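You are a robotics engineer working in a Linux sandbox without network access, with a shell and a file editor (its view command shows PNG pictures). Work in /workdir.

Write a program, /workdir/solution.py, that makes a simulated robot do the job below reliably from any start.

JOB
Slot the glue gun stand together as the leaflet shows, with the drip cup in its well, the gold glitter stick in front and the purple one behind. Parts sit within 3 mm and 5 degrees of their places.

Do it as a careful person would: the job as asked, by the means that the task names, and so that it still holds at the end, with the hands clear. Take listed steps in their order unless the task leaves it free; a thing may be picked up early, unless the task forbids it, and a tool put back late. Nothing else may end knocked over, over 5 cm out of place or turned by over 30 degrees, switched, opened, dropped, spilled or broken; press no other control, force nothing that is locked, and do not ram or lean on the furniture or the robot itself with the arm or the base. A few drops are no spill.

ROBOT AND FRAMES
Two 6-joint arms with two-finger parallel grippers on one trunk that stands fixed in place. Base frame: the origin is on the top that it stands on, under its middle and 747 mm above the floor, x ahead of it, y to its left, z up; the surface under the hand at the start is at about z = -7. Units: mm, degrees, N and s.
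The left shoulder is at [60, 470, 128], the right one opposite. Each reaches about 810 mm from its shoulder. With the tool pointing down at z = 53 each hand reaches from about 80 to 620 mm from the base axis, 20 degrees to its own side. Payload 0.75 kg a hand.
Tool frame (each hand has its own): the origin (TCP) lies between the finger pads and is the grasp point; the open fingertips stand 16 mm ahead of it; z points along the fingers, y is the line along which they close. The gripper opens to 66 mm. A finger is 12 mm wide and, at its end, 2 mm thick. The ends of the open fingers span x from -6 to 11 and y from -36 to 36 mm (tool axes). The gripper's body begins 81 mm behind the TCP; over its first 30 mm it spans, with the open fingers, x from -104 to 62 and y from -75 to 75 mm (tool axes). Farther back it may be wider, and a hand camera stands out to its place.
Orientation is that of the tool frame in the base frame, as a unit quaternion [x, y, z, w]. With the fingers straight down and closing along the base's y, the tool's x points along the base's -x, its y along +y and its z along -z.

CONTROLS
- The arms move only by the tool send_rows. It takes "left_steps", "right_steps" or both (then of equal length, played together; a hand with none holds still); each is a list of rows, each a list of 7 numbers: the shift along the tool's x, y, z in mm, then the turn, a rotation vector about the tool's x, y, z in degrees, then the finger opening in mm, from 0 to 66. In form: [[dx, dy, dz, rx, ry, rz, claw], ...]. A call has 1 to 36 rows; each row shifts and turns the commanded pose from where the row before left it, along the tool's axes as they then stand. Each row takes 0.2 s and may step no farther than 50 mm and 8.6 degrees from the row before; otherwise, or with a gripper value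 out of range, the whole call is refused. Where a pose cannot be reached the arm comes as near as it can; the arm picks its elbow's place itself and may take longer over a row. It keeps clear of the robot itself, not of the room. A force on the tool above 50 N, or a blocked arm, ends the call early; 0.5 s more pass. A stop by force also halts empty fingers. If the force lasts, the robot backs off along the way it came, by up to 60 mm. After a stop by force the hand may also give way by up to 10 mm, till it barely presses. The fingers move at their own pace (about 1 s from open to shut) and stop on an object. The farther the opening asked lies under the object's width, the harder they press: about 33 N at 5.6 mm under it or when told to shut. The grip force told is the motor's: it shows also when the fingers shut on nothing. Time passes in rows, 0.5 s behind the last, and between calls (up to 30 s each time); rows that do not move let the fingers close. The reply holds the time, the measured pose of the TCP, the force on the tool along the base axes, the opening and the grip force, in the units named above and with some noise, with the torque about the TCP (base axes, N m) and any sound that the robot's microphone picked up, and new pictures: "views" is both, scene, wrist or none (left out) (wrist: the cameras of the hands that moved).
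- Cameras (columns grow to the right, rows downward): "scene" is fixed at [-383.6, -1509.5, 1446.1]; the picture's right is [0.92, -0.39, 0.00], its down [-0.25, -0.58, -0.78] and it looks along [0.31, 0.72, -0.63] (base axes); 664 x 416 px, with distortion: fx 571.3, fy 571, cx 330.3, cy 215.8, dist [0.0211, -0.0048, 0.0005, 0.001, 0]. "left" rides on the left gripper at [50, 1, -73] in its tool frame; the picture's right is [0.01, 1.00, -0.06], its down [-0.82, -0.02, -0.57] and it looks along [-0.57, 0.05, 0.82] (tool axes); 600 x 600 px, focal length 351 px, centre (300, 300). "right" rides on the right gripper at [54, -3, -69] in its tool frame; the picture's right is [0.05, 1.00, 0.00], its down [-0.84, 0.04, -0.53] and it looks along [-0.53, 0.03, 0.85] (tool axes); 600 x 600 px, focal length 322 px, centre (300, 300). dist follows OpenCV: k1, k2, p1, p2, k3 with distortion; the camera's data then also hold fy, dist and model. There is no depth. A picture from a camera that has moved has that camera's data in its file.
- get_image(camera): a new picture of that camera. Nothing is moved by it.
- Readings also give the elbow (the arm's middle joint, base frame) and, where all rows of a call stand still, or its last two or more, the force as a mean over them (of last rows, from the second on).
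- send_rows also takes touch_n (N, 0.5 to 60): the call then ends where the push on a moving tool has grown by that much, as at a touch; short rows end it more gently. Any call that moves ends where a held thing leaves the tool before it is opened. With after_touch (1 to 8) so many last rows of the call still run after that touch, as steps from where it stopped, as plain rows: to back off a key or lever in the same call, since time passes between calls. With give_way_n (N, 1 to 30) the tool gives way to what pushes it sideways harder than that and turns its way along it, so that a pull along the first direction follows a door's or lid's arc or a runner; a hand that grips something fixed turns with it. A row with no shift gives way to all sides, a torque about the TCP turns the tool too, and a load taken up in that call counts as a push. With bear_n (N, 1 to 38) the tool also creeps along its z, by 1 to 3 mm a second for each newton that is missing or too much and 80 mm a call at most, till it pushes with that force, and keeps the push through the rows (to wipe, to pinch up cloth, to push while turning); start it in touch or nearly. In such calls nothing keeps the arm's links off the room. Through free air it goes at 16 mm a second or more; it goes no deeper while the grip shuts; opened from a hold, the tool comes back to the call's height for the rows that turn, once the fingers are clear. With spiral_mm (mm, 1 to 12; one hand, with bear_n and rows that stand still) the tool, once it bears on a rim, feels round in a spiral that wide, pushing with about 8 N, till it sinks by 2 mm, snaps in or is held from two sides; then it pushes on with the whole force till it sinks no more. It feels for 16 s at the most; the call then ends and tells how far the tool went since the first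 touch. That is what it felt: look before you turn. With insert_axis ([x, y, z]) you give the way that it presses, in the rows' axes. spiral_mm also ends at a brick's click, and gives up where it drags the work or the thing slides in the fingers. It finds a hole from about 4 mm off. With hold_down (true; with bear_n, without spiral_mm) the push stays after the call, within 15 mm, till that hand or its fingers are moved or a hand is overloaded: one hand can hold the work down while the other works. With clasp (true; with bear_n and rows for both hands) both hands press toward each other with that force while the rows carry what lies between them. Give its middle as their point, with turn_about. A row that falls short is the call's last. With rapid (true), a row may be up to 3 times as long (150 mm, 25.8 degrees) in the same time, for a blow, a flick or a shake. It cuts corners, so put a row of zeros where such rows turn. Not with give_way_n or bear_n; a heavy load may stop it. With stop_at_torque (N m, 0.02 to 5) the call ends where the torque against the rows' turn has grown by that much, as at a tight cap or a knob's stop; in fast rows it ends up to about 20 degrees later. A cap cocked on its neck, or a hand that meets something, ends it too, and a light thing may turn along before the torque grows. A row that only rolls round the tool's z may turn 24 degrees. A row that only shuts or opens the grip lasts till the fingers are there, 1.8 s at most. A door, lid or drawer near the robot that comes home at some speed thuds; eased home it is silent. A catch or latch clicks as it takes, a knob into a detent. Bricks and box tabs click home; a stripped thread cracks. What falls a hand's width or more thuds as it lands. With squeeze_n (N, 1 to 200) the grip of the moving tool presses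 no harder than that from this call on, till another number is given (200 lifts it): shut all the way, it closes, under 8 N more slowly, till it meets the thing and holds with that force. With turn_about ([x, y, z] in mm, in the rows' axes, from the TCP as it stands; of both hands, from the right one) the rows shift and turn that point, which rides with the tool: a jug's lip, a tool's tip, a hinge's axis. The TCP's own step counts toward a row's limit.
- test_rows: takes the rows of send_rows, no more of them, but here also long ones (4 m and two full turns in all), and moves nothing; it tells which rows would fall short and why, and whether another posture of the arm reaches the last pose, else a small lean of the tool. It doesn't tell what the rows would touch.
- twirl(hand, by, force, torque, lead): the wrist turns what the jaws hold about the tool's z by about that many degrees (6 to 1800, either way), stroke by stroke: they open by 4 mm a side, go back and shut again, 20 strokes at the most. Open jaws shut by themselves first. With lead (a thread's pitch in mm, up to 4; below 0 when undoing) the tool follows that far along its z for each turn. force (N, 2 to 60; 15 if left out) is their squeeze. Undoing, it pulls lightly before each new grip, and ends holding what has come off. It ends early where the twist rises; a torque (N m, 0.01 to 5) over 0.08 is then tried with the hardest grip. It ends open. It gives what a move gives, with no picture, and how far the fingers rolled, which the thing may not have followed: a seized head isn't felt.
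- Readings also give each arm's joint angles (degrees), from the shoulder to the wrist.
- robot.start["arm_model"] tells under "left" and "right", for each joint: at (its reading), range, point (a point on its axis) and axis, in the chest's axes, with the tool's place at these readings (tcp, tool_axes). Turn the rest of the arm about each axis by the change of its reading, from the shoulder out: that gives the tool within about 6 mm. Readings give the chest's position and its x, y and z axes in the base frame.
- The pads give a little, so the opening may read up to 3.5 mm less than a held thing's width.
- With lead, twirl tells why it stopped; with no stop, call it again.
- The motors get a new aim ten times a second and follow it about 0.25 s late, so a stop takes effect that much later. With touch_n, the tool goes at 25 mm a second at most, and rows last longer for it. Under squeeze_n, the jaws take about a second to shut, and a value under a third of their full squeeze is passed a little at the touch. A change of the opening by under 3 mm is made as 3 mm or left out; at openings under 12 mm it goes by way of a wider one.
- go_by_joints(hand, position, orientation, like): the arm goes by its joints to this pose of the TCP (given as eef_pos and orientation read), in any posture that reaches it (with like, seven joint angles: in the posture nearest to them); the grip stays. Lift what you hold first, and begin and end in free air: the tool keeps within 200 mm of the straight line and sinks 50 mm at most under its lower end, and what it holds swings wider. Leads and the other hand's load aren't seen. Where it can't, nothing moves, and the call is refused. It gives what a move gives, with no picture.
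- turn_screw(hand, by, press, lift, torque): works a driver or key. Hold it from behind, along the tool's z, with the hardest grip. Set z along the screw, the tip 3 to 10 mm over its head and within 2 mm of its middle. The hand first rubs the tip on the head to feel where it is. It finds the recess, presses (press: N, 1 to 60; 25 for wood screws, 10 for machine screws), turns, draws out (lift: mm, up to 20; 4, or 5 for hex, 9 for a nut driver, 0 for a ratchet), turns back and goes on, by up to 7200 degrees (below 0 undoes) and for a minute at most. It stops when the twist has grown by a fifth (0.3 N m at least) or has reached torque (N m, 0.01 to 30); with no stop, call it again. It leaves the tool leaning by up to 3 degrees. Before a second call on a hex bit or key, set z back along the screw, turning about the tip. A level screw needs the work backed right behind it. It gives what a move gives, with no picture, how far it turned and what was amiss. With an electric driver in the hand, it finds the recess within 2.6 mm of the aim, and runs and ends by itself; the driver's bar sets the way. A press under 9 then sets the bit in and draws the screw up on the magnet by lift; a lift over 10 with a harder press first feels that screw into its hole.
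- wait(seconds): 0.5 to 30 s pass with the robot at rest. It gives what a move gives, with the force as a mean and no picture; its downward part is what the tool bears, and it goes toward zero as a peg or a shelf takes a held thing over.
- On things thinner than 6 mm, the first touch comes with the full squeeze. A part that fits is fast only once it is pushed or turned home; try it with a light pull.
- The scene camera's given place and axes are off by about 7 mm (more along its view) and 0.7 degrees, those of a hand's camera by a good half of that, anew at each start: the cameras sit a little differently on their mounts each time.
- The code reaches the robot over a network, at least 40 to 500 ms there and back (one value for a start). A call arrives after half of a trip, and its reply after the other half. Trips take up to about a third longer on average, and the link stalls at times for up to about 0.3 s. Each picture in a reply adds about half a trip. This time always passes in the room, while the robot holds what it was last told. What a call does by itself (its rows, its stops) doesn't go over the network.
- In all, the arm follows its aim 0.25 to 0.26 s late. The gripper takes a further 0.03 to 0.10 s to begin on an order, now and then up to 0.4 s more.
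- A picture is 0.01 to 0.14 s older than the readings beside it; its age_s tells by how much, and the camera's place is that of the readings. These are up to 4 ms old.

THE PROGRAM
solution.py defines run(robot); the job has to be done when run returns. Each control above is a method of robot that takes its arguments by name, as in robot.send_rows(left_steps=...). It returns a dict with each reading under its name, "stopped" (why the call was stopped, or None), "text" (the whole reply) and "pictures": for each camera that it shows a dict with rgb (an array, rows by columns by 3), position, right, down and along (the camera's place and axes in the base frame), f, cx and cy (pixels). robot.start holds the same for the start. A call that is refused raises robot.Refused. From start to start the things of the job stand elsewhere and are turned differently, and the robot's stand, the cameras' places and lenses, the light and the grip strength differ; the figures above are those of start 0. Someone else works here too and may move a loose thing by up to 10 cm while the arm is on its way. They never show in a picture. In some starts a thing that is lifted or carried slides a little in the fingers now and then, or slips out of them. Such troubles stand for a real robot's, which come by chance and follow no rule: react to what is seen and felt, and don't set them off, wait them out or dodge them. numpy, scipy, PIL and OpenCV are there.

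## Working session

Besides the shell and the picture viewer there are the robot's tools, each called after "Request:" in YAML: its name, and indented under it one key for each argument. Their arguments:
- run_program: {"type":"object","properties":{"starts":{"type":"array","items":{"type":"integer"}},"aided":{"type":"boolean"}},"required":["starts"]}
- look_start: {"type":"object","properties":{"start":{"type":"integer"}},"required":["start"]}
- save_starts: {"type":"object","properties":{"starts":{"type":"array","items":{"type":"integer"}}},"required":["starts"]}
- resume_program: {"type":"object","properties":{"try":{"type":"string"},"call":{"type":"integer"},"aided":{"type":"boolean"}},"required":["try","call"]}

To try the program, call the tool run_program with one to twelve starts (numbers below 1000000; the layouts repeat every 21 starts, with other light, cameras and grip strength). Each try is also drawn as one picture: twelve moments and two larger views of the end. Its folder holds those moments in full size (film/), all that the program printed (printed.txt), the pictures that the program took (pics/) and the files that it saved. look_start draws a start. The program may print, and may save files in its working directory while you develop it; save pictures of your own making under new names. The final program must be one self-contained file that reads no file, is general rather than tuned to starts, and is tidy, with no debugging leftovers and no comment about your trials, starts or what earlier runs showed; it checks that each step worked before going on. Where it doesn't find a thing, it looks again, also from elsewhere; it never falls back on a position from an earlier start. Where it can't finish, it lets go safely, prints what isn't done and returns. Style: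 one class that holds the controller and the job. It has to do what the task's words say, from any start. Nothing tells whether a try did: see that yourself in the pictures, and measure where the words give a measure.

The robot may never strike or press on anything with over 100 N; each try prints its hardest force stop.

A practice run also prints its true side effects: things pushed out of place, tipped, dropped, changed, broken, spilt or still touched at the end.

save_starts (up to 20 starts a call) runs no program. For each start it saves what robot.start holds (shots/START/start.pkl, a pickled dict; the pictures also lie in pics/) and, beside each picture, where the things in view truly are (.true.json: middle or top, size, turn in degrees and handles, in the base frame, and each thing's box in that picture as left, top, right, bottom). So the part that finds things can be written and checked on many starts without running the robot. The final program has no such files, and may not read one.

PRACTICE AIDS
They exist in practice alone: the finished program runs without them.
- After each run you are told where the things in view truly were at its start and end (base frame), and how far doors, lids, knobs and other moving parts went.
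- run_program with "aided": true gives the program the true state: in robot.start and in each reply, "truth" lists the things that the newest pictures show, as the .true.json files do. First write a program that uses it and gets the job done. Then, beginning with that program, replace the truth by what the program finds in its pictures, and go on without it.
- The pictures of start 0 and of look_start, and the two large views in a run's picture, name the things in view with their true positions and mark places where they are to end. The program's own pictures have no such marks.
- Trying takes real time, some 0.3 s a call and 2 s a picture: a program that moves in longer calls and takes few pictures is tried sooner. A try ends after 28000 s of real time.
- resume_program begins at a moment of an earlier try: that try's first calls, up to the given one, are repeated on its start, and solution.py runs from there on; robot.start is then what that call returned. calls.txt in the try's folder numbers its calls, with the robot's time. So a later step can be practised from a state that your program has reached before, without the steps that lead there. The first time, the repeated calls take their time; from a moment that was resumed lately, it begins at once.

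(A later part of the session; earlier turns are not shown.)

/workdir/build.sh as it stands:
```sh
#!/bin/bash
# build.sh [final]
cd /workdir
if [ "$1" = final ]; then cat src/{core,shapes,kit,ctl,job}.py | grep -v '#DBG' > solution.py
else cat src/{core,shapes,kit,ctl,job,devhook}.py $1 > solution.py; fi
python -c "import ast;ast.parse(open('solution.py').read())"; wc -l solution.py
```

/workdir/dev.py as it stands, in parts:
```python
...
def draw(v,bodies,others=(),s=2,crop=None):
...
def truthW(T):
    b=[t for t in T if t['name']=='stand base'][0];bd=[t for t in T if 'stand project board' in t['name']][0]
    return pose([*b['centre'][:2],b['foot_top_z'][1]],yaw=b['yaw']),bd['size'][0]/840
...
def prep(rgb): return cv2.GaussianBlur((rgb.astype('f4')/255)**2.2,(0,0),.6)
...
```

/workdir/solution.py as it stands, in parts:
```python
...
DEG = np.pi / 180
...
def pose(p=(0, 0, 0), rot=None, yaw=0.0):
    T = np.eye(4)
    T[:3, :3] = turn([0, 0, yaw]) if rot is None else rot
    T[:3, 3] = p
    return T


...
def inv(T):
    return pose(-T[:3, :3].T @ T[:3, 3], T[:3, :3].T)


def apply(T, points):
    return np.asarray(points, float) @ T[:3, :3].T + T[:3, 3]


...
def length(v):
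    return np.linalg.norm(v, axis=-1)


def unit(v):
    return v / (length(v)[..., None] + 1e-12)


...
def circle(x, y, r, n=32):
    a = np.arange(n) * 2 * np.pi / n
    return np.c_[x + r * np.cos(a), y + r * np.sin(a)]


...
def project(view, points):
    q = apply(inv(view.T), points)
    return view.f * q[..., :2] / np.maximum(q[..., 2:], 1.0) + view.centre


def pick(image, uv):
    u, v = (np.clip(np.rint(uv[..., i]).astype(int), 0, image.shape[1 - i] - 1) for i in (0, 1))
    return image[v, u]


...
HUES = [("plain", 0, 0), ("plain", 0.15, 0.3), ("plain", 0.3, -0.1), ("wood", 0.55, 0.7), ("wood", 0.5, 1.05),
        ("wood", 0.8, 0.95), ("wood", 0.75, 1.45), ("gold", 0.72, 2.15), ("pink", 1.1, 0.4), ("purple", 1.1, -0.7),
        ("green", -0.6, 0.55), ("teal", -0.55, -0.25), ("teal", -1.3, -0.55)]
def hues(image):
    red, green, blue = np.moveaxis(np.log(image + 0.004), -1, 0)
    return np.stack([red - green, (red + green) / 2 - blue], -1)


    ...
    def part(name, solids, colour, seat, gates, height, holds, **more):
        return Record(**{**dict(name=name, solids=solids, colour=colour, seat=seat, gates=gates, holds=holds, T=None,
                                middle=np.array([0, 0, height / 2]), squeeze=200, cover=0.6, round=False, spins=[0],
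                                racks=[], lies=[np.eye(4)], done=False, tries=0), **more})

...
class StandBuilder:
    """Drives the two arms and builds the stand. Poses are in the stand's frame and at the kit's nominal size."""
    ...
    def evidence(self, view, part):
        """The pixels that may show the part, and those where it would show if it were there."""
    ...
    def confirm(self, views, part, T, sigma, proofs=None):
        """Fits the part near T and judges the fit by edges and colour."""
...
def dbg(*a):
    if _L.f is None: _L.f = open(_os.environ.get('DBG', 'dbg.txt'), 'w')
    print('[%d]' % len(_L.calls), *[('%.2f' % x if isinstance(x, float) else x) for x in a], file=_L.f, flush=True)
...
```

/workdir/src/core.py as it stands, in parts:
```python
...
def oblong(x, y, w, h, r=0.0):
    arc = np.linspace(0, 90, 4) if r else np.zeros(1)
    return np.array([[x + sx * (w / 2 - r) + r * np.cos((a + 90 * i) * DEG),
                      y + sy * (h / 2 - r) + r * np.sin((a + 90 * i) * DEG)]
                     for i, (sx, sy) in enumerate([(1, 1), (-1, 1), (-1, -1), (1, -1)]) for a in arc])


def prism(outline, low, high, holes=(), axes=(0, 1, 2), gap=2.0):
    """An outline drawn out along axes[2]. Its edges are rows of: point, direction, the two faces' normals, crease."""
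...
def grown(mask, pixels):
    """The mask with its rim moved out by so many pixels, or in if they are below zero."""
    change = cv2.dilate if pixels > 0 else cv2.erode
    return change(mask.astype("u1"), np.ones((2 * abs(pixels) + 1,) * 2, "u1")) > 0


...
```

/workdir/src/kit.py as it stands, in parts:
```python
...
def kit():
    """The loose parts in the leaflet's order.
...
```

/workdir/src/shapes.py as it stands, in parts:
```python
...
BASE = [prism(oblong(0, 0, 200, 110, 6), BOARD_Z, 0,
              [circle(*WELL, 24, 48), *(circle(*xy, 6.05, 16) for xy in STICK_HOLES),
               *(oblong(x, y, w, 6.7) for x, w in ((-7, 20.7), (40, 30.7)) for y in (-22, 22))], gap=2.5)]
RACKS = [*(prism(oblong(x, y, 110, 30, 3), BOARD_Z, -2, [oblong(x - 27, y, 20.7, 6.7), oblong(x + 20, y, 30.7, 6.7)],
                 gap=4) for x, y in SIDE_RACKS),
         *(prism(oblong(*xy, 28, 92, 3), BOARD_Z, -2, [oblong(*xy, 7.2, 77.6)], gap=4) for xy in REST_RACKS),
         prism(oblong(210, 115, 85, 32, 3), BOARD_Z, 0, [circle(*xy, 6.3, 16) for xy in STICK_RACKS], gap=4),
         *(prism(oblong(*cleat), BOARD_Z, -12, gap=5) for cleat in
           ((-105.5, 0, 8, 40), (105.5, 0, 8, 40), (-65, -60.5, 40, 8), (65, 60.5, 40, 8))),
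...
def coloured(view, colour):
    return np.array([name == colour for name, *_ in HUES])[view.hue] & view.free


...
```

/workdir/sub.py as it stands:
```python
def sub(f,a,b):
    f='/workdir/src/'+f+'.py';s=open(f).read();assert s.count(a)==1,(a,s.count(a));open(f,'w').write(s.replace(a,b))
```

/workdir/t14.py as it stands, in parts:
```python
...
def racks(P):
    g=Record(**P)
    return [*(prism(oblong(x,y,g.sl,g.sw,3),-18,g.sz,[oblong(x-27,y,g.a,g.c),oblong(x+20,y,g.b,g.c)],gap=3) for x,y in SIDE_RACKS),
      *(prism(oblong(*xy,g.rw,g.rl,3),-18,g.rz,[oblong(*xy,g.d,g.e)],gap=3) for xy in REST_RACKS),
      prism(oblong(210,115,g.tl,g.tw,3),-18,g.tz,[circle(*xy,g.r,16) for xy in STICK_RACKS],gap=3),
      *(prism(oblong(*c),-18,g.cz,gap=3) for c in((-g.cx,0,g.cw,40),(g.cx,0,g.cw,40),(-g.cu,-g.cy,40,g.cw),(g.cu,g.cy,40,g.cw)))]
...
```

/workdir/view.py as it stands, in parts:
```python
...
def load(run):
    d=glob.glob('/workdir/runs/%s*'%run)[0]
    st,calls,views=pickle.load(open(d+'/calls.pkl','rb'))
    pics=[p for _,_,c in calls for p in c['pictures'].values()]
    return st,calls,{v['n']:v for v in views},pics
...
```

View /tmp/m.png

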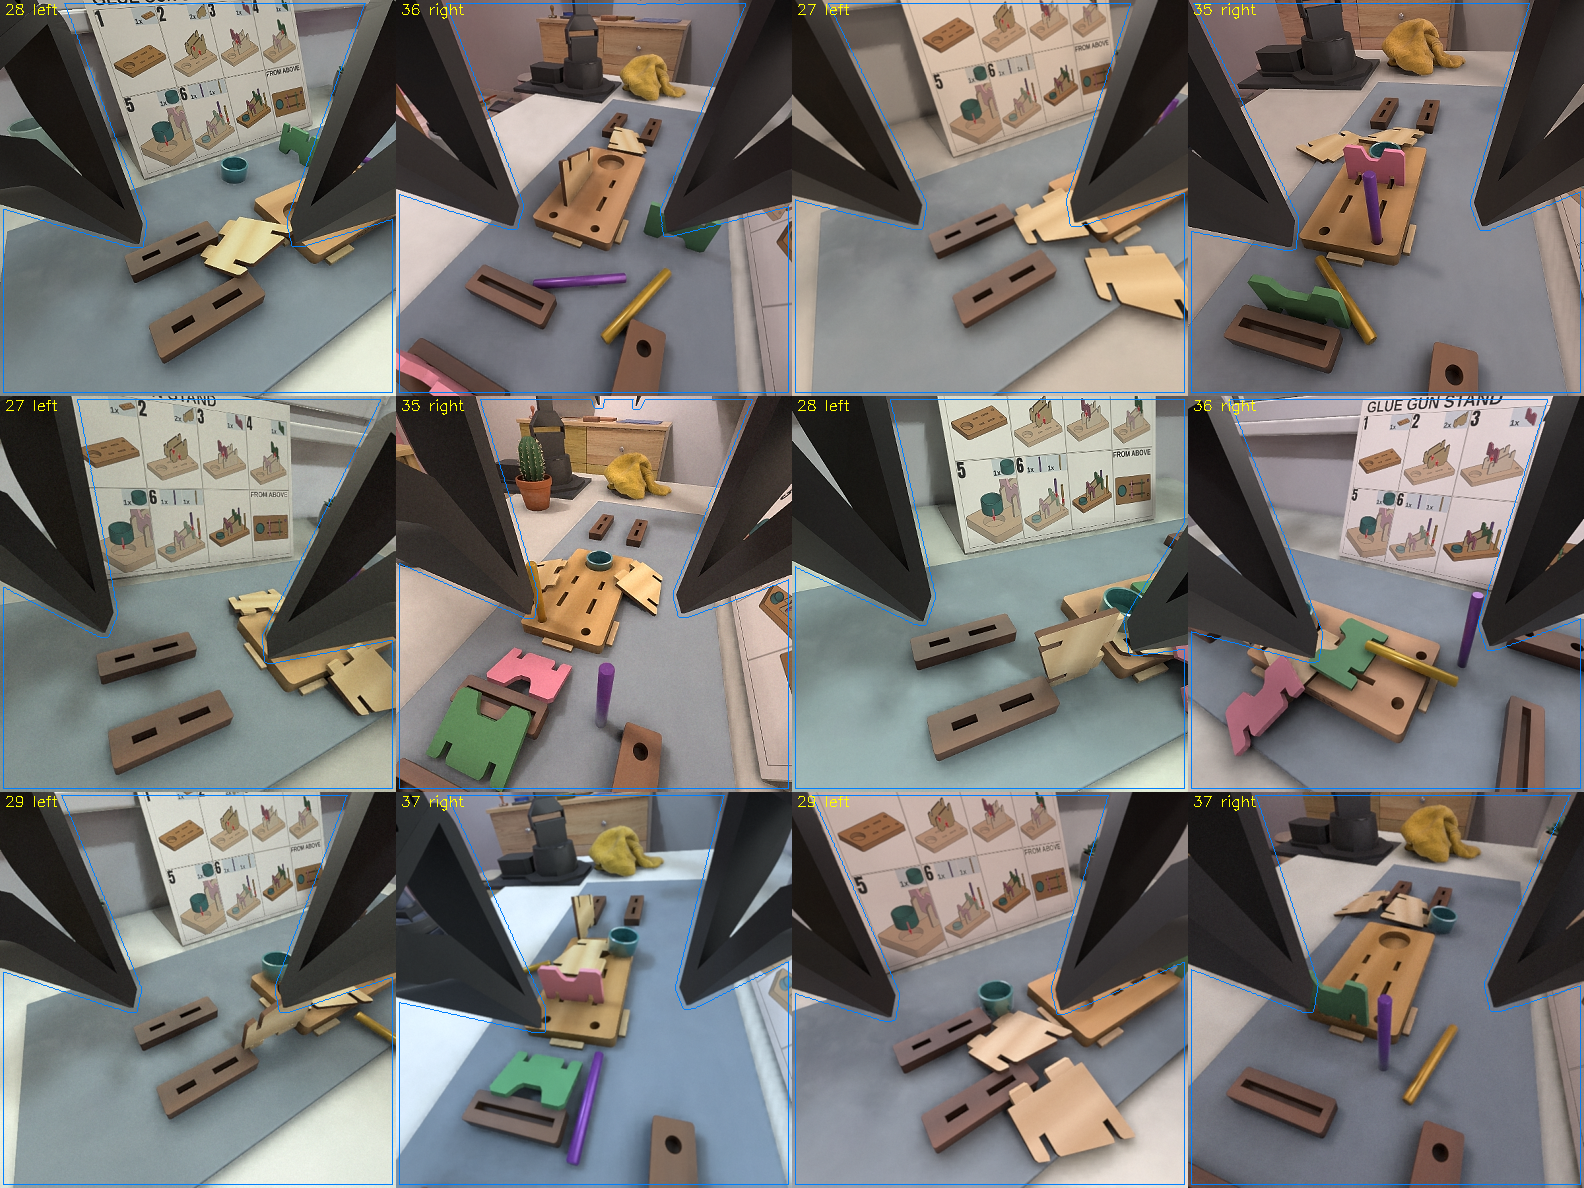

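```bash
cd /workdir
python - <<'E'
from sub import sub
sub('core','''def blocks(solid, points, eye):''','''def skin(solid, n=110):
    """Points spread over a solid's outside, and for each its normal times the area that it stands for."""
    outline, runs, (low, high) = solid.starts[:solid.corners], solid.runs[:solid.corners], solid.box
    shares, size, ends = np.c_[np.arange(n) + 0.5] * [1 / n, 0.618] % 1, high - low, np.cumsum(length(runs))
    way, height = (shares * [ends[-1], size[2]]).T
    i = np.searchsorted(ends, way)
    rows = [[*(end + left * along), low[2] + z, *np.r_[along[1], -along[0], 0] * ends[-1] * size[2] / n]
            for end, along, left, z in zip((outline + runs)[i], unit(runs[i]), way - ends[i], height)]
    rows += [[*xy, z, 0, 0, up * size[0] * size[1] / n] for xy in low[:2] + shares * size[:2]
             if cv2.pointPolygonTest(outline.astype("f4"), xy, False) > 0 for z, up in ((low[2], -1), (high[2], 1))]
    return np.moveaxis(np.reshape(rows, (-1, 2, 3))[..., np.argsort(solid.axes)], 1, 0)


def blocks(solid, points, eye):''')
sub('core','''def silhouette(view, solids, T):''','''def search_poses(views, votes, body, near):
    """Poses near a point, in any attitude, in which the body covers the most votes in the pictures; best first."""
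    rng = np.random.default_rng(0)
    points, areas = skin(body.solids[0])

    def score(rots, middles):
        at, total = (points - body.middle) @ rots.swapaxes(-1, -2) + middles[..., None, :], 0
        for view, vote in zip(views, votes):
            facing = np.einsum("...i,...ij", unit(view.T[:3, 3] - middles), rots) @ areas.T
            total = total + (np.maximum(facing, 0) * pick(vote, project(view, at))).sum(-1)
        return total

    rots, middles = Rotation.from_quat(rng.normal(size=(2000, 4))).as_matrix(), near + rng.normal(size=(2000, 3)) * 4
    best = np.argsort(-score(rots, middles))[:60]
    for spread in np.geomspace(8, 0.8, 22):
        rots, middles = rots[best], middles[best]
        steps = rng.normal(size=(len(rots), 14, 6)) * spread * np.c_[np.arange(14) > 0]
        spins = Rotation.from_rotvec(steps[..., 3:].reshape(-1, 3) * 2 * DEG).as_matrix()
        rots, middles = spins.reshape(-1, 14, 3, 3) @ rots[:, None], middles[:, None] + steps[..., :3]
        scores = score(rots, middles)
        ranks = np.argsort(-scores.max(1))[:max(len(rots) - 2, 24)]
        best = ranks, scores.argmax(1)[ranks]
    return [pose(middle, rot) @ pose(-body.middle) for rot, middle in zip(rots[best], middles[best])]


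def silhouette(view, solids, T):''')
E
./build.sh; cat > ds.py <<'E'
# dataset helpers for the dropped-part runs
import os,re,time,pickle,glob,sys
os.environ['DBG']='/tmp/dbg.txt'
import solution as S
from solution import *
import dev
class R:
    def __init__(s,st): s.start=st
NAMES={'stand side':0,'nozzle rest':2,'barrel rest':3,'drip cup':4,'gold glitter stick':5,'purple glitter stick':6}
def getviews(run,ns=None):
    d=glob.glob('/workdir/runs/'+run)[0];st,calls,vs=pickle.load(open(d+'/calls.pkl','rb'))
    pics=[(p,c.get('truth')) for _,_,c in calls for p in c['pictures'].values()];out=[]
    if ns is None: ns=[int(x) for x in re.findall(r'look #(\d+)',open(d+'/dbg.txt').read().split('SCAN')[1])]
    for v in vs:
        if v['n'] in ns:
            rgb=cv2.imdecode(pics[v['n']][0]['rgb'],1)
            w=Record(**{**v,'rgb':rgb,'image':dev.prep(rgb),'free':np.unpackbits(v['free']).reshape(600,600)>0,'maps':None,'truth':pics[v['n']][1]});out.append(w)
    j=StandBuilder(R(st));j.racks.T=out[-1].racks
    for w in out:
        hue = hues(cv2.GaussianBlur(w.image, (0, 0), 0.7) / w.tint)
        w.hue = np.argmin([(hue[..., 0] - a) ** 2 + (hue[..., 1] - b) ** 2 for _, a, b in HUES], 0)
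    return j,out
def truths(views):
    T={}
    for v in views:
        for t in (v.truth['things'] if isinstance(v.truth,dict) else v.truth): T[t['name'],tuple(np.round(np.array(t['centre'])/15))]=t
    T=list(T.values());W,k=dev.truthW(T)
    return [(NAMES[t['name']],apply(inv(W),t['centre'])/k,t.get('tilt')) for t in T if t['name'] in NAMES]
def nearest(views,c,n=3):
    def q(v):
        pts=c+np.c_[circle(0,0,35,12),np.zeros(12)];return pick(v.free,project(v,pts)).mean()**2/length(v.T[:3,3]-c)
    return sorted(views,key=q)[::-1][:n]
def tile(v,part,T,c,h=75,extra=None):
    im=dev.draw(v,[] if T is None else [Record(solids=part.solids,T=T)],[],1);uv=599-project(v,c)
    r=int(70*v.f/length(v.T[:3,3]-c))
    if extra is not None: im=np.dstack([np.clip(extra[::-1,::-1]*127+128,0,255).astype('u1')]*3)
    return cv2.resize(cv2.getRectSubPix(im,(2*r,2*r),tuple(map(float,uv))),(2*h,2*h),interpolation=cv2.INTER_AREA)
def sheet(ims,cols,f='/tmp/m.png'):
    while len(ims)%cols: ims.append(ims[0]*0)
    cv2.imwrite(f,np.vstack([np.hstack(ims[i:i+cols]) for i in range(0,len(ims),cols)]))
S.dbg_fit=lambda *a:None
E
cat > t16.py <<'E'
from ds import *
ims=[];res=[]
for s in (0,2,9,10,15,18):
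    j,views=getviews('013_start%d'%s)
    for i,c,tilt in sorted(truths(views),key=lambda t:t[0]):
        p=j.parts[i];vs=nearest(views,c);t=time.time();pr=[j.evidence(v,p) for v in vs]
        votes=[cv2.GaussianBlur(np.where(e.own,1,np.where(e.open,-1,-.1)).astype('f4'),(0,0),2) for e in pr]
        Ts=search_poses(vs,votes,p,c+[5,-5,5]);t1=time.time()
        fits=[j.confirm(vs,p,T,[3,3,3,5,5,5],pr) for T in Ts[:6]];k=max(range(6),key=lambda k:fits[k].match+fits[k].cover);f=fits[k]
        print(s,p.name[:6],k,'m%.2f c%.2f'%(f.match,f.cover),np.round(apply(f.T,p.middle)-c),tilt,'%.0f %.1f %.1f'%(np.arccos(f.T[2,2])/DEG,t1-t,time.time()-t1))
        ims.append(tile(vs[0],p,f.T,c,70));res.append((s,i,f.T,f.match))
sheet(ims,11);pickle.dump(res,open('/tmp/res.pkl','wb'))
E
python t16.py
```

```text
1178 solution.py
0 back s 0 m0.16 c0.68 [-74.  19.  17.] 0 63 0.5 1.2
0 back s 4 m0.80 c0.96 [-1.  3. -1.] 75 75 0.5 1.2
0 nozzle 1 m0.63 c0.76 [ -0. -11.  -9.] 0 85 0.5 0.9
0 barrel 4 m0.79 c0.90 [ 1. -0.  1.] 180 180 0.5 0.9
0 drip c 3 m0.78 c0.82 [ 1. -0.  0.] 0 0 0.5 0.7
0 gold s 2 m0.70 c0.68 [ 0. -1. -0.] 90 92 0.5 0.7
0 purple 3 m0.84 c0.80 [ 1. -1.  0.] 90 89 0.5 0.5
2 back s 5 m0.73 c0.96 [ 1.  2. -1.] 90 91 0.5 1.1
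2 back s 0 m0.70 c0.95 [1. 3. 1.] 92 92 0.4 1.0
2 nozzle 0 m0.83 c0.98 [ 0. -0.  0.] 0 0 0.5 0.9
2 barrel 4 m0.82 c0.95 [ 1. -1.  0.] 0 0 0.5 1.0
2 drip c 0 m0.25 c0.95 [ 3.  1. -1.] 0 48 0.5 0.5
2 gold s 0 m0.64 c0.51 [-0. -1. -6.] 90 84 0.5 0.5
2 purple 0 m0.82 c0.90 [ 1. -1.  0.] 1 179 0.4 0.6
9 back s 2 m0.80 c0.95 [-0.  2.  1.] 107 107 0.4 0.9
9 back s 1 m0.57 c0.80 [ -1.   3. -24.] 107 59 0.5 0.7
9 nozzle 5 m0.87 c0.97 [-0.  1.  0.] 71 71 0.5 1.0
9 barrel 1 m0.87 c0.97 [0. 2. 0.] 67 67 0.5 0.8
9 drip c 0 m0.36 c0.95 [ 1. -1.  4.] 0 49 0.5 0.6
9 gold s 2 m0.76 c0.91 [-0.  1. -1.] 0 180 0.5 0.6
9 purple 2 m0.85 c0.67 [-1.  1. -0.] 0 180 0.5 0.6
10 back s 3 m0.82 c0.83 [2. 0. 0.] 90 90 0.5 1.1
10 back s 2 m0.21 c0.36 [ 8. 10. 21.] 90 35 0.4 0.9
10 nozzle 2 m0.83 c0.95 [-1.  0.  1.] 90 90 0.5 0.9
10 barrel 2 m0.82 c0.99 [0. 0. 0.] 82 82 0.5 0.8
10 drip c 4 m0.31 c0.88 [-4.  2.  5.] 0 51 0.4 0.6
10 gold s 1 m0.73 c0.90 [-0.  0. -0.] 84 84 0.5 0.7
10 purple 2 m0.77 c0.68 [-0. -1. -1.] 0 0 0.5 0.8
15 back s 5 m0.80 c0.90 [ 0. -0. -3.] 1 1 0.5 1.1
15 back s 0 m0.16 c0.54 [-43. -10.  15.] 90 23 0.5 1.1
15 nozzle 1 m0.80 c0.98 [ 1. -0. -0.] 0 0 0.5 1.1
15 barrel 1 m0.77 c0.96 [ 0. -0. -0.] 72 72 0.5 1.0
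15 drip c 0 m0.36 c0.78 [  8.  16. -18.] 10 70 0.6 0.4
15 gold s 3 m0.72 c0.61 [ 1.  0. -0.] 101 101 0.6 0.7
15 purple 4 m0.46 c0.86 [-0. -0. -1.] 90 90 0.4 0.6
18 back s 5 m0.73 c0.96 [2. 2. 1.] 106 106 0.4 1.1
18 back s 0 m0.76 c0.96 [ 0.  2. -1.] 77 77 0.5 1.0
18 nozzle 5 m0.76 c0.89 [ 1.  1. -0.] 180 180 0.5 1.0
18 barrel 5 m0.78 c0.97 [ 1.  0. -0.] 0 0 0.5 0.9
18 drip c 3 m0.30 c0.71 [ 0. -2.  4.] 9 32 0.5 0.6
18 gold s 1 m0.58 c0.46 [ 0.  2. -4.] 90 91 0.5 0.7
18 purple 3 m0.59 c0.70 [-0.  1. -1.] 0 180 0.5 0.6
```

View /tmp/m.png

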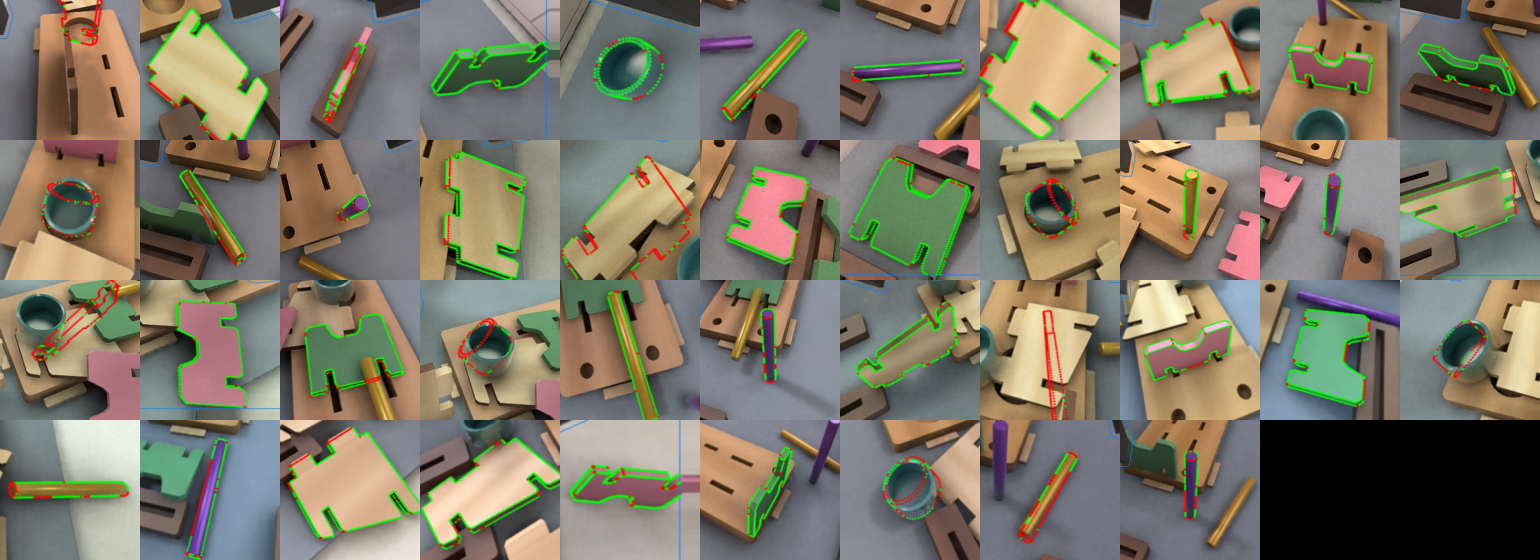

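```bash
cd /workdir && cat > t17.py <<'E'
from ds import *
ims=[]
for s,ii in ((9,0),(10,0),(15,0),(2,0)):
    j,views=getviews('013_start%d'%s)
    cs=[c for i,c,t in truths(views) if i==ii]
    c=cs[1] if s!=2 else cs[0]
    for v in nearest(views,c,3)[::2]:
        base=silhouette(v,BASE,np.eye(4))&v.free&coloured(v,'wood');im=cv2.GaussianBlur(v.image,(0,0),1)
        med=np.median(im[base],0);h=hues(im)-hues(med);L=np.log(im.sum(2)/med.sum())
        ims+=[tile(v,None,None,c,80),tile(v,None,None,c,80,h[...,0]*2),tile(v,None,None,c,80,h[...,1]*2),tile(v,None,None,c,80,L)]
        print(s,hues(med/v.tint))
sheet(ims,8)
E
python t17.py; cat > t18.py <<'E'
from ds import *
K={p.name:p for p in kit()};data={}
def add(k,v,m,B):
    m=grown(m,-1)&v.free
    if m.sum()>60:
        x=v.sm[m];x=x[np.random.permutation(len(x))[:60]];data.setdefault(k,[]).append(np.c_[hues(x/v.tint),np.log(x.sum(1)/B+1e-3)])
for d in sorted(glob.glob('runs/012*')+glob.glob('runs/011*')):
    j,views=getviews(d[5:],range(2,70,3))
    if len(views)<5: continue
    for v in views:
        v.sm=cv2.GaussianBlur(v.image,(0,0),.7)
        ms={n:silhouette(v,K[n].solids,T) for n,T in v.parts if T is not None}
        if len(ms)<7: continue
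        ms['base']=silhouette(v,BASE,np.eye(4));ms['rack']=silhouette(v,RACKS[:5],v.racks);cnt=sum(grown(m,2).astype(int) for m in ms.values())
        bd=silhouette(v,RACKS[-1:],v.racks);b=bd&(cnt==0)&v.free
        if b.sum()<5000: continue
        B=np.median(v.sm[b].sum(1));add('board',v,b,B)
        add('table',v,silhouette(v,[prism(oblong(0,-150,700,60),-28,-27)],v.racks)&~grown(bd,4)&(cnt==0),B)
        for n,m in ms.items(): add(K[n].colour if n in K else n,v,m&(cnt==1),B)
data={k:np.vstack(x) for k,x in data.items()};pickle.dump(data,open('/tmp/hue.pkl','wb'))
ims=[]
for k,x in data.items():
    H=np.histogram2d(-x[:,1],x[:,0],[250,200],[[-3.5,1.5],[-2,2]])[0];H=np.log1p(cv2.GaussianBlur(H,(0,0),1)*3);im=np.dstack([(H/H.max()*255).astype('u1')]*3)
    for n,a,b in HUES: cv2.circle(im,(int((a+2)*50),int((3.5-b)*50)),2,(0,0,255) if n==k else (255,120,0),-1)
    cv2.putText(im,k,(4,14),0,.5,(0,255,255));im[:,-1]=90;ims.append(im);print(k,len(x),np.percentile(x,[5,50,95],axis=0).T.ravel())
sheet(ims,5,'/tmp/h.png')
E
python t18.py
```

```text
9 [0.65 0.94]
9 [0.61 1.11]
10 [0.39 0.76]
10 [0.63 0.98]
15 [0.65 1.1 ]
15 [0.65 1.03]
2 [0.68 1.08]
2 [0.59 1.  ]
board 12660 [-0.08 -0.02  0.03 -0.08 -0.02  0.04 -0.7   0.01  0.35]
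table 8280 [0.08 0.16 0.22 0.19 0.29 0.38 0.25 0.85 1.35]
wood 9360 [ 0.38  0.58  0.78  0.5   0.96  1.27 -2.12 -0.74  0.28]
green 7380 [-0.74 -0.58 -0.3   0.27  0.49  0.68 -2.41 -0.98  0.13]
teal 4560 [-1.39 -0.7  -0.12 -0.66 -0.31  0.01 -3.35 -1.57 -0.02]
base 11220 [ 0.53  0.72  0.89  0.83  1.18  1.56 -1.97 -0.05  0.71]
rack 11880 [ 0.27  0.61  0.78  0.25  0.72  1.02 -2.93 -1.1  -0.39]
pink 6780 [ 0.72  1.04  1.26  0.21  0.36  0.61 -1.16  0.01  0.98]
gold 5640 [ 0.28  0.62  0.81  0.79  2.06  2.76 -1.18 -0.54  0.43]
purple 6600 [ 0.17  1.09  1.37 -1.   -0.76 -0.02 -1.83 -1.05  0.48]
```

View /tmp/m.png

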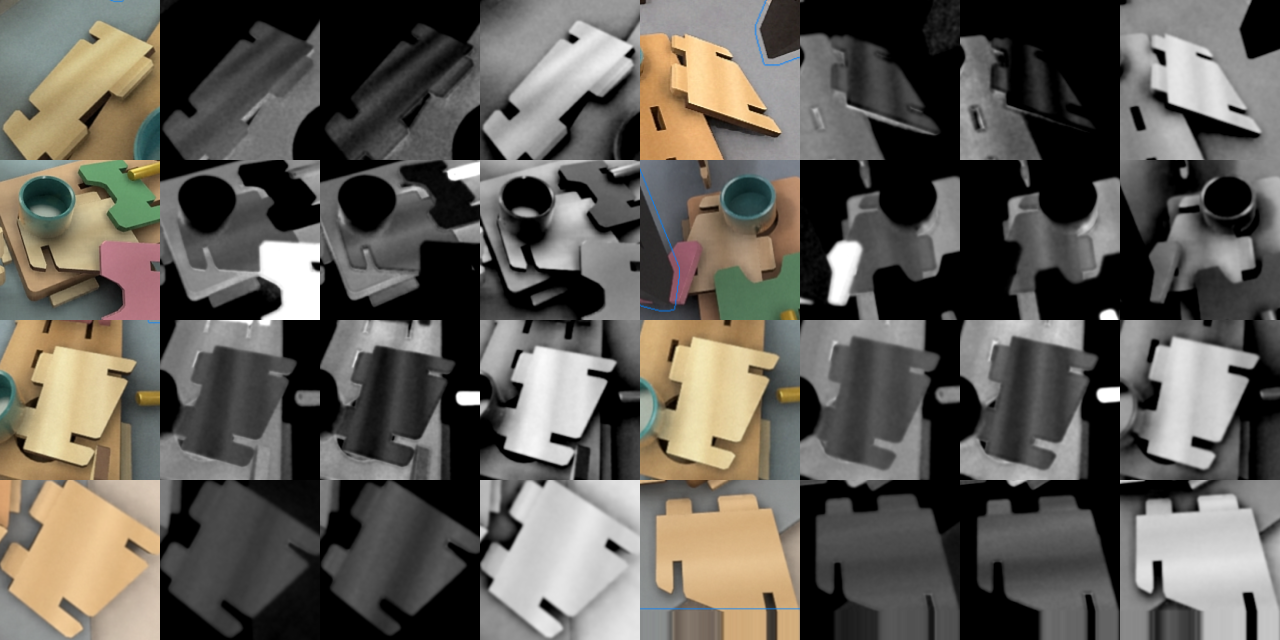

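View /tmp/h.png

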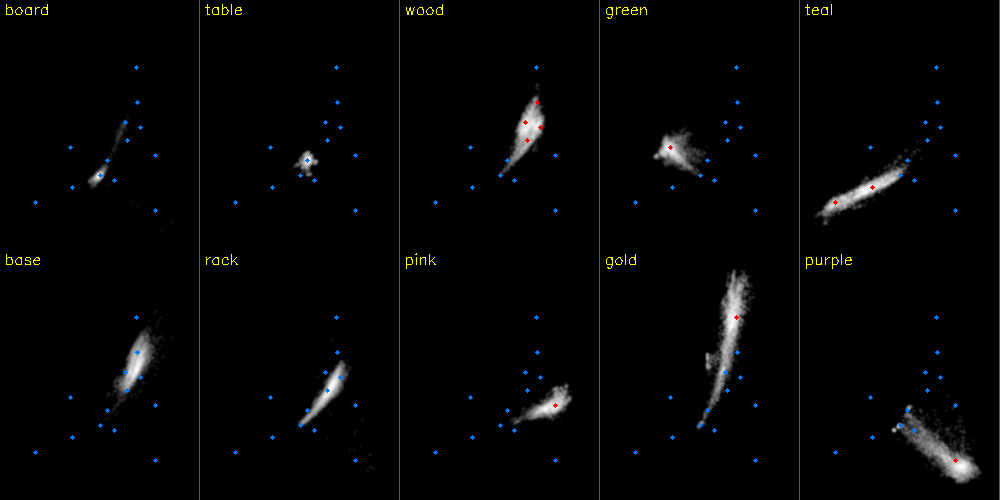

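```bash
cd /workdir && cat > gs.py <<'E'
import sys,glob,re,numpy as np,collections
np.set_printoptions(precision=1,suppress=True,linewidth=200)
G=collections.defaultdict(list);P=collections.defaultdict(list);Q=collections.defaultdict(list)
for d in sorted(sum([glob.glob('runs/%s*'%a) for a in sys.argv[1:]],[])):
    part='';z0=None
    for l in open(d+'/dbg.txt'):
        if '] plan' in l: part=l.split()[3]
        v=[np.array(x.split(),float) for x in re.findall(r'\[([-\d. ]*)\]',l)[1:]]
        if 'creep z' in l:
            z=float(l.split()[3])
            if z0 is not None and abs(z0-z-10)<.01 and z in(-7,42,23,62,43): G[part+str(int(z in (23,43)))].append(v[0][2])
            z0=z
        if 'pushed' in l: P[part].append(v[0][2])
        if 'RESULT' in l: Q[part].append(np.r_[v[0],float(l.split('m')[-1])])
for k in G: print(k,np.sort(G[k]))
for k in P: print('pushed',k,np.sort(P[k]))
for k in Q: print('res',k,np.min(Q[k],0),np.max(Q[k],0))
E
python gs.py 011 012
```

```text
side0 [-7.7 -7.5 -6.9 -5.8 -5.8 -5.1 -5.1 -5.1 -5.  -4.9 -4.9 -4.9 -4.9 -4.8 -4.8 -4.8 -4.8 -4.7 -4.6 -4.5 -4.3 -4.2 -4.  -3.7 -3.6 -3.3 -3.1 -3.1 -2.2 -1.9 -1.8 -1.8 -1.7 -1.5 -1.4 -1.1 -1.1 -1.  -0.9
 -0.9 -0.8 -0.7 -0.6 -0.5 -0.5 -0.4 -0.4 -0.3 -0.2 -0.2  0.   0.1  0.2  0.3  0.3  0.3  0.4  0.5  1.1  1.2  1.4  2.1]
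rest0 [-4.6 -2.3 -1.9 -1.9 -1.8 -1.6 -1.4 -1.2 -1.2 -1.1 -1.  -0.9 -0.7 -0.7 -0.6 -0.5 -0.4 -0.4 -0.2 -0.2 -0.  -0.   0.1  0.4  0.5  0.6  0.6  0.6  0.8  0.8  1.1]
rest1 [-4.3 -4.1 -3.8 -3.  -2.8 -2.6 -2.1 -2.1 -2.  -1.9 -1.6 -1.5 -1.2 -1.1 -1.  -0.9 -0.8 -0.8 -0.8 -0.7 -0.7 -0.6 -0.5 -0.5 -0.3 -0.1 -0.1 -0.1  0.   0.3  0.3  1.1  1.8  2.3]
cup0 [-4.  -3.  -3.  -1.6 -1.6 -1.4 -0.9 -0.8 -0.7 -0.7 -0.6 -0.6 -0.5 -0.1  0.1  0.3  1.2]
stick0 [-2.2 -1.6 -1.3 -1.  -0.9 -0.8 -0.8 -0.8 -0.7 -0.6 -0.6 -0.4 -0.4 -0.4 -0.3 -0.1 -0.   0.   0.1  0.2  0.4  0.4  0.4  0.7  0.7]
pushed side [-0.9 -0.7 -0.3 -0.3 -0.3 -0.3 -0.1 -0.   0.  -0.   0.   0.   0.1  0.1  0.1  0.1  0.2  0.2  0.2  0.2  0.2  0.2  0.2  0.2  0.3  0.3  0.3  0.4  0.4  0.5  0.6  0.6  0.9  1. ]
pushed rest [-0.7 -0.5 -0.5 -0.4 -0.4 -0.3 -0.2 -0.1 -0.1 -0.   0.   0.   0.   0.1  0.1  0.1  0.1  0.1  0.2  0.2  0.2  0.2  0.2  0.3  0.3  0.3  0.4  0.5  1.   3.5]
pushed cup [-1.  -0.6 -0.4 -0.4 -0.1 -0.1 -0.1  0.1  0.1  0.1  0.2  0.3  0.5  1.6  4.3]
pushed stick [0.3 0.6 0.6 0.7 0.9 0.9 1.1 1.1 1.2 1.3 1.3 1.5 1.5 1.7 1.7 1.9 1.9 2.1 2.2 2.2 2.2 2.4 2.4 2.4 2.6]
res side [-0.3 -0.4  0.  -0.6 -0.2 -0.5  0.7] [0.5 0.3 0.3 0.3 0.2 0.3 0.9]
res rest [-0.5 -0.8 -0.4 -0.6 -0.2 -0.4  0.7] [0.5 0.6 0.5 0.4 0.2 0.2 0.9]
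res cup [-0.9 -1.9 -0.2 -0.2 -0.3 -0.   0.5] [ 1.3  1.3  1.1  1.9  0.5 -0.   0.9]
res stick [-1.5 -0.7 -3.6 -0.7 -1.4  0.   0.7] [0.9 0.7 2.3 0.5 1.4 0.  0.8]
```

```bash
cd /workdir && wc -l src/*.py && grep -n "def " src/job.py src/ctl.py | awk -F'def ' '{printf "%s; ", $2}' | cut -c1-3000; echo; mkdir -p old && cp -r src old/src_012 && cat > t19.py <<'E'
import sys,glob,re,numpy as np
np.set_printoptions(precision=1,suppress=True,linewidth=200)
R=[]
for d in sorted(glob.glob('runs/01[12]*')):
    part='';z0=None
    for l in open(d+'/dbg.txt'):
        if '] plan' in l: part=l.split()[3];lean=float(l.split()[6])
        v=[np.array(x.split(),float) for x in re.findall(r'\[([-\d. ]*)\]',l)[1:]]
        if 'creep z' in l:
            z=float(l.split()[3])
            if z==-7 and z0==3 and part=='side': R.append(np.r_[v[0][2]<-3,lean,last,v[0]])
            z0=z;last=v[0]
R=np.array(R)
for k in (0,1):
    r=R[R[:,0]==k];print(k,len(r));print(np.round(r.mean(0),2).tolist());print(np.round(r.std(0),2).tolist())
print(R[R[:,0]==1][:,1:])
E
python t19.py
```

```text
  368 src/core.py
  326 src/ctl.py
   34 src/devhook.py
  336 src/job.py
   35 src/kit.py
   79 src/shapes.py
 1178 total
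viewpoint(self, arm, target, heading, distance, slant):; reaches(self, arm, *poses):; park(self, arm, *clear_of):; survey(self):; evidence(self, view, part):; overlap(view, evidence, part, T):; confirm(self, views, part, T, sigma, proofs=None):; resting(T, mm, degrees):; spot(self, view, part):; find(self, part):; obstacles(self, part):; floor(self, points):; clearance(self, T, opening, obstacles):; ease(self, arm, T, opening, obstacles):; plan_grasp(self, part):; take(self, part, plan):; holding(self, arm):; post_watcher(self, arm, entry):; certainty(owner, T):; watch(self, arm, mm, degrees):; on_slope(self, arm, T, height):; pass_gate(self, arm, gate, in_air):; put(self, arm):; seated(self, views, part):; let_go(self, arm):; recover(self):; place(self, part):; build(self):; run(robot):; __init__(self, robot):; new_arm(self, name, slot):; other(self, arm):; camera_reading(picture):; take_readings(self, reply):; size(self):; to_stand(self, T, state=None):; tool(self, arm, q=None, state=None, camera=False):; board(self, state):; joints_for(self, arm, T, near=None, spare=3.0):; calibrate(self, arm, view, body, least=(0.5, 40)):; expected(state):; place(s):; loosen(self, first, *spread):; send(self, arm, path, rest=0, **options):; route(self, arm, poses, speed):; go(self, arm, *poses, speed=28.0):; tip(self, arm):; creep(self, arm, T, gain=0.7, speed=3.0):; overhead(self, arm, T, height):; passable(self, arm, poses, obstacles):; travel(self, arm, T):; set_claw(self, arm, opening, **options):; picture(self, arm):; find_mount(self, arm, view):; edges_at(v, motion):; mask_hands(self, arm, view, both=True):; guess_camera(self, view):; things(self):; look(self, arm, first=False):; 

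0 34
[0.0, 17.65, -0.13, -0.02, -0.1, 0.01, 0.05, 0.0, 0.03, -0.11, -0.41, 0.06, 0.1, 0.03]
[0.0, 8.42, 0.5, 0.42, 1.87, 0.14, 0.19, 0.13, 0.46, 0.35, 0.99, 0.15, 0.21, 0.12]
1 28
[1.0, 16.79, 0.02, -0.08, -0.23, 0.03, -0.04, -0.02, -0.67, -0.78, -4.84, -0.02, 0.21, -0.04]
[0.0, 8.89, 0.46, 0.54, 1.79, 0.13, 0.11, 0.11, 0.78, 0.72, 1.1, 0.16, 0.23, 0.15]
[[30.   0.6  0.2  1.6  0.  -0.1 -0.  -1.1 -1.  -4.6  0.1  0.4 -0.2]
 [30.  -0.2 -1.   0.3  0.   0.  -0.2 -0.3 -1.4 -5.1 -0.1  0.3 -0.2]
 [20.  -0.2 -0.6 -1.5  0.  -0.  -0.1 -1.2 -1.3 -5.1  0.1  0.2 -0.1]
 [30.   0.5 -0.4 -0.7 -0.   0.  -0.1 -1.6 -0.8 -4.3  0.   0.5 -0.3]
 [10.   0.5  0.4  2.1  0.1 -0.  -0.1 -0.2  0.4 -3.1  0.1  0.1  0. ]
 [10.   0.   0.3  2.4  0.2  0.1 -0.2 -0.1  0.1 -3.1  0.2  0.2  0.1]
 [10.   0.3  0.3 -1.2 -0.1 -0.1  0.1 -1.4 -2.2 -6.9 -0.4  0.5 -0.1]
 [30.  -0.7  0.5 -0.4  0.   0.   0.1 -0.3 -0.9 -3.7 -0.   0.1 -0.1]
 [30.  -0.  -0.7  0.8 -0.2 -0.1 -0.  -1.2 -0.3 -4.5 -0.1  0.2  0.1]
 [30.   0.2  0.7  3.3  0.2 -0.2 -0.1 -1.3 -0.  -4.9 -0.   0.2  0.2]
 [10.   0.8  0.8 -0.9  0.1  0.   0.1 -0.1 -0.  -3.3 -0.   0.2  0.1]
 [10.   0.1  0.1 -3.   0.   0.   0.1 -1.4 -1.4 -5.8 -0.2  0.4  0. ]
 [10.  -0.6 -0.6 -1.6  0.  -0.1  0.1 -1.  -1.  -4.9 -0.1  0.2  0. ]
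 [20.  -0.9 -0.5 -1.7  0.   0.1 -0.1 -1.1 -1.6 -5.1 -0.1  0.5 -0.3]
 [20.   0.3  0.2  2.   0.2 -0.2 -0.1 -0.2 -0.4 -4.9  0.2  0.2  0.1]
 [10.   0.8  0.  -0.5 -0.1  0.  -0.1 -0.5 -1.1 -5.  -0.1  0.2 -0.1]
 [10.   0.7 -1.  -0.1  0.2 -0.3  0.1 -2.6 -2.8 -7.5 -0.1  0.5 -0. ]
 [10.   0.1 -0.8  2.5  0.3 -0.1  0.1 -0.4 -0.4 -4.2  0.3  0.1 -0. ]
 [10.  -0.8 -0.6 -5.  -0.2  0.1 -0.1 -1.2 -1.8 -7.7 -0.3  0.4 -0. ]
 [10.  -0.2  0.1  0.8 -0.   0.  -0.  -0.1 -0.6 -4.  -0.2  0.1 -0. ]
 [10.  -0.5 -0.9 -2.7 -0.2  0.1  0.1 -1.8 -0.1 -5.8  0.   0.6 -0.1]
 [10.  -0.4  0.8  0.1  0.1 -0.1  0.  -0.6 -0.3 -4.8  0.1 -0.  -0.2]
 [10.   0.4  0.5  0.1 -0.   0.1  0.1  0.9 -0.7 -4.7 -0.  -0.1  0.1]
 [10.  -0.1 -0.1 -0.4  0.1 -0.1 -0.1  0.8 -0.6 -4.9 -0.1 -0.4  0. ]
 [10.   0.3  0.2  0.   0.1 -0.2  0.2  0.6 -0.3 -4.8  0.1 -0.4  0.3]
 [30.  -0.1  0.1  0.2 -0.1 -0.2 -0.1 -0.8 -0.5 -4.8  0.3  0.4  0.1]
 [30.  -0.4 -0.4 -1.4 -0.1 -0.1  0.2  0.1 -0.2 -3.6  0.   0.2 -0.3]
 [10.   0.2  0.  -1.6 -0.1  0.1  0.  -0.7 -0.5 -4.8 -0.   0.1  0. ]]
```

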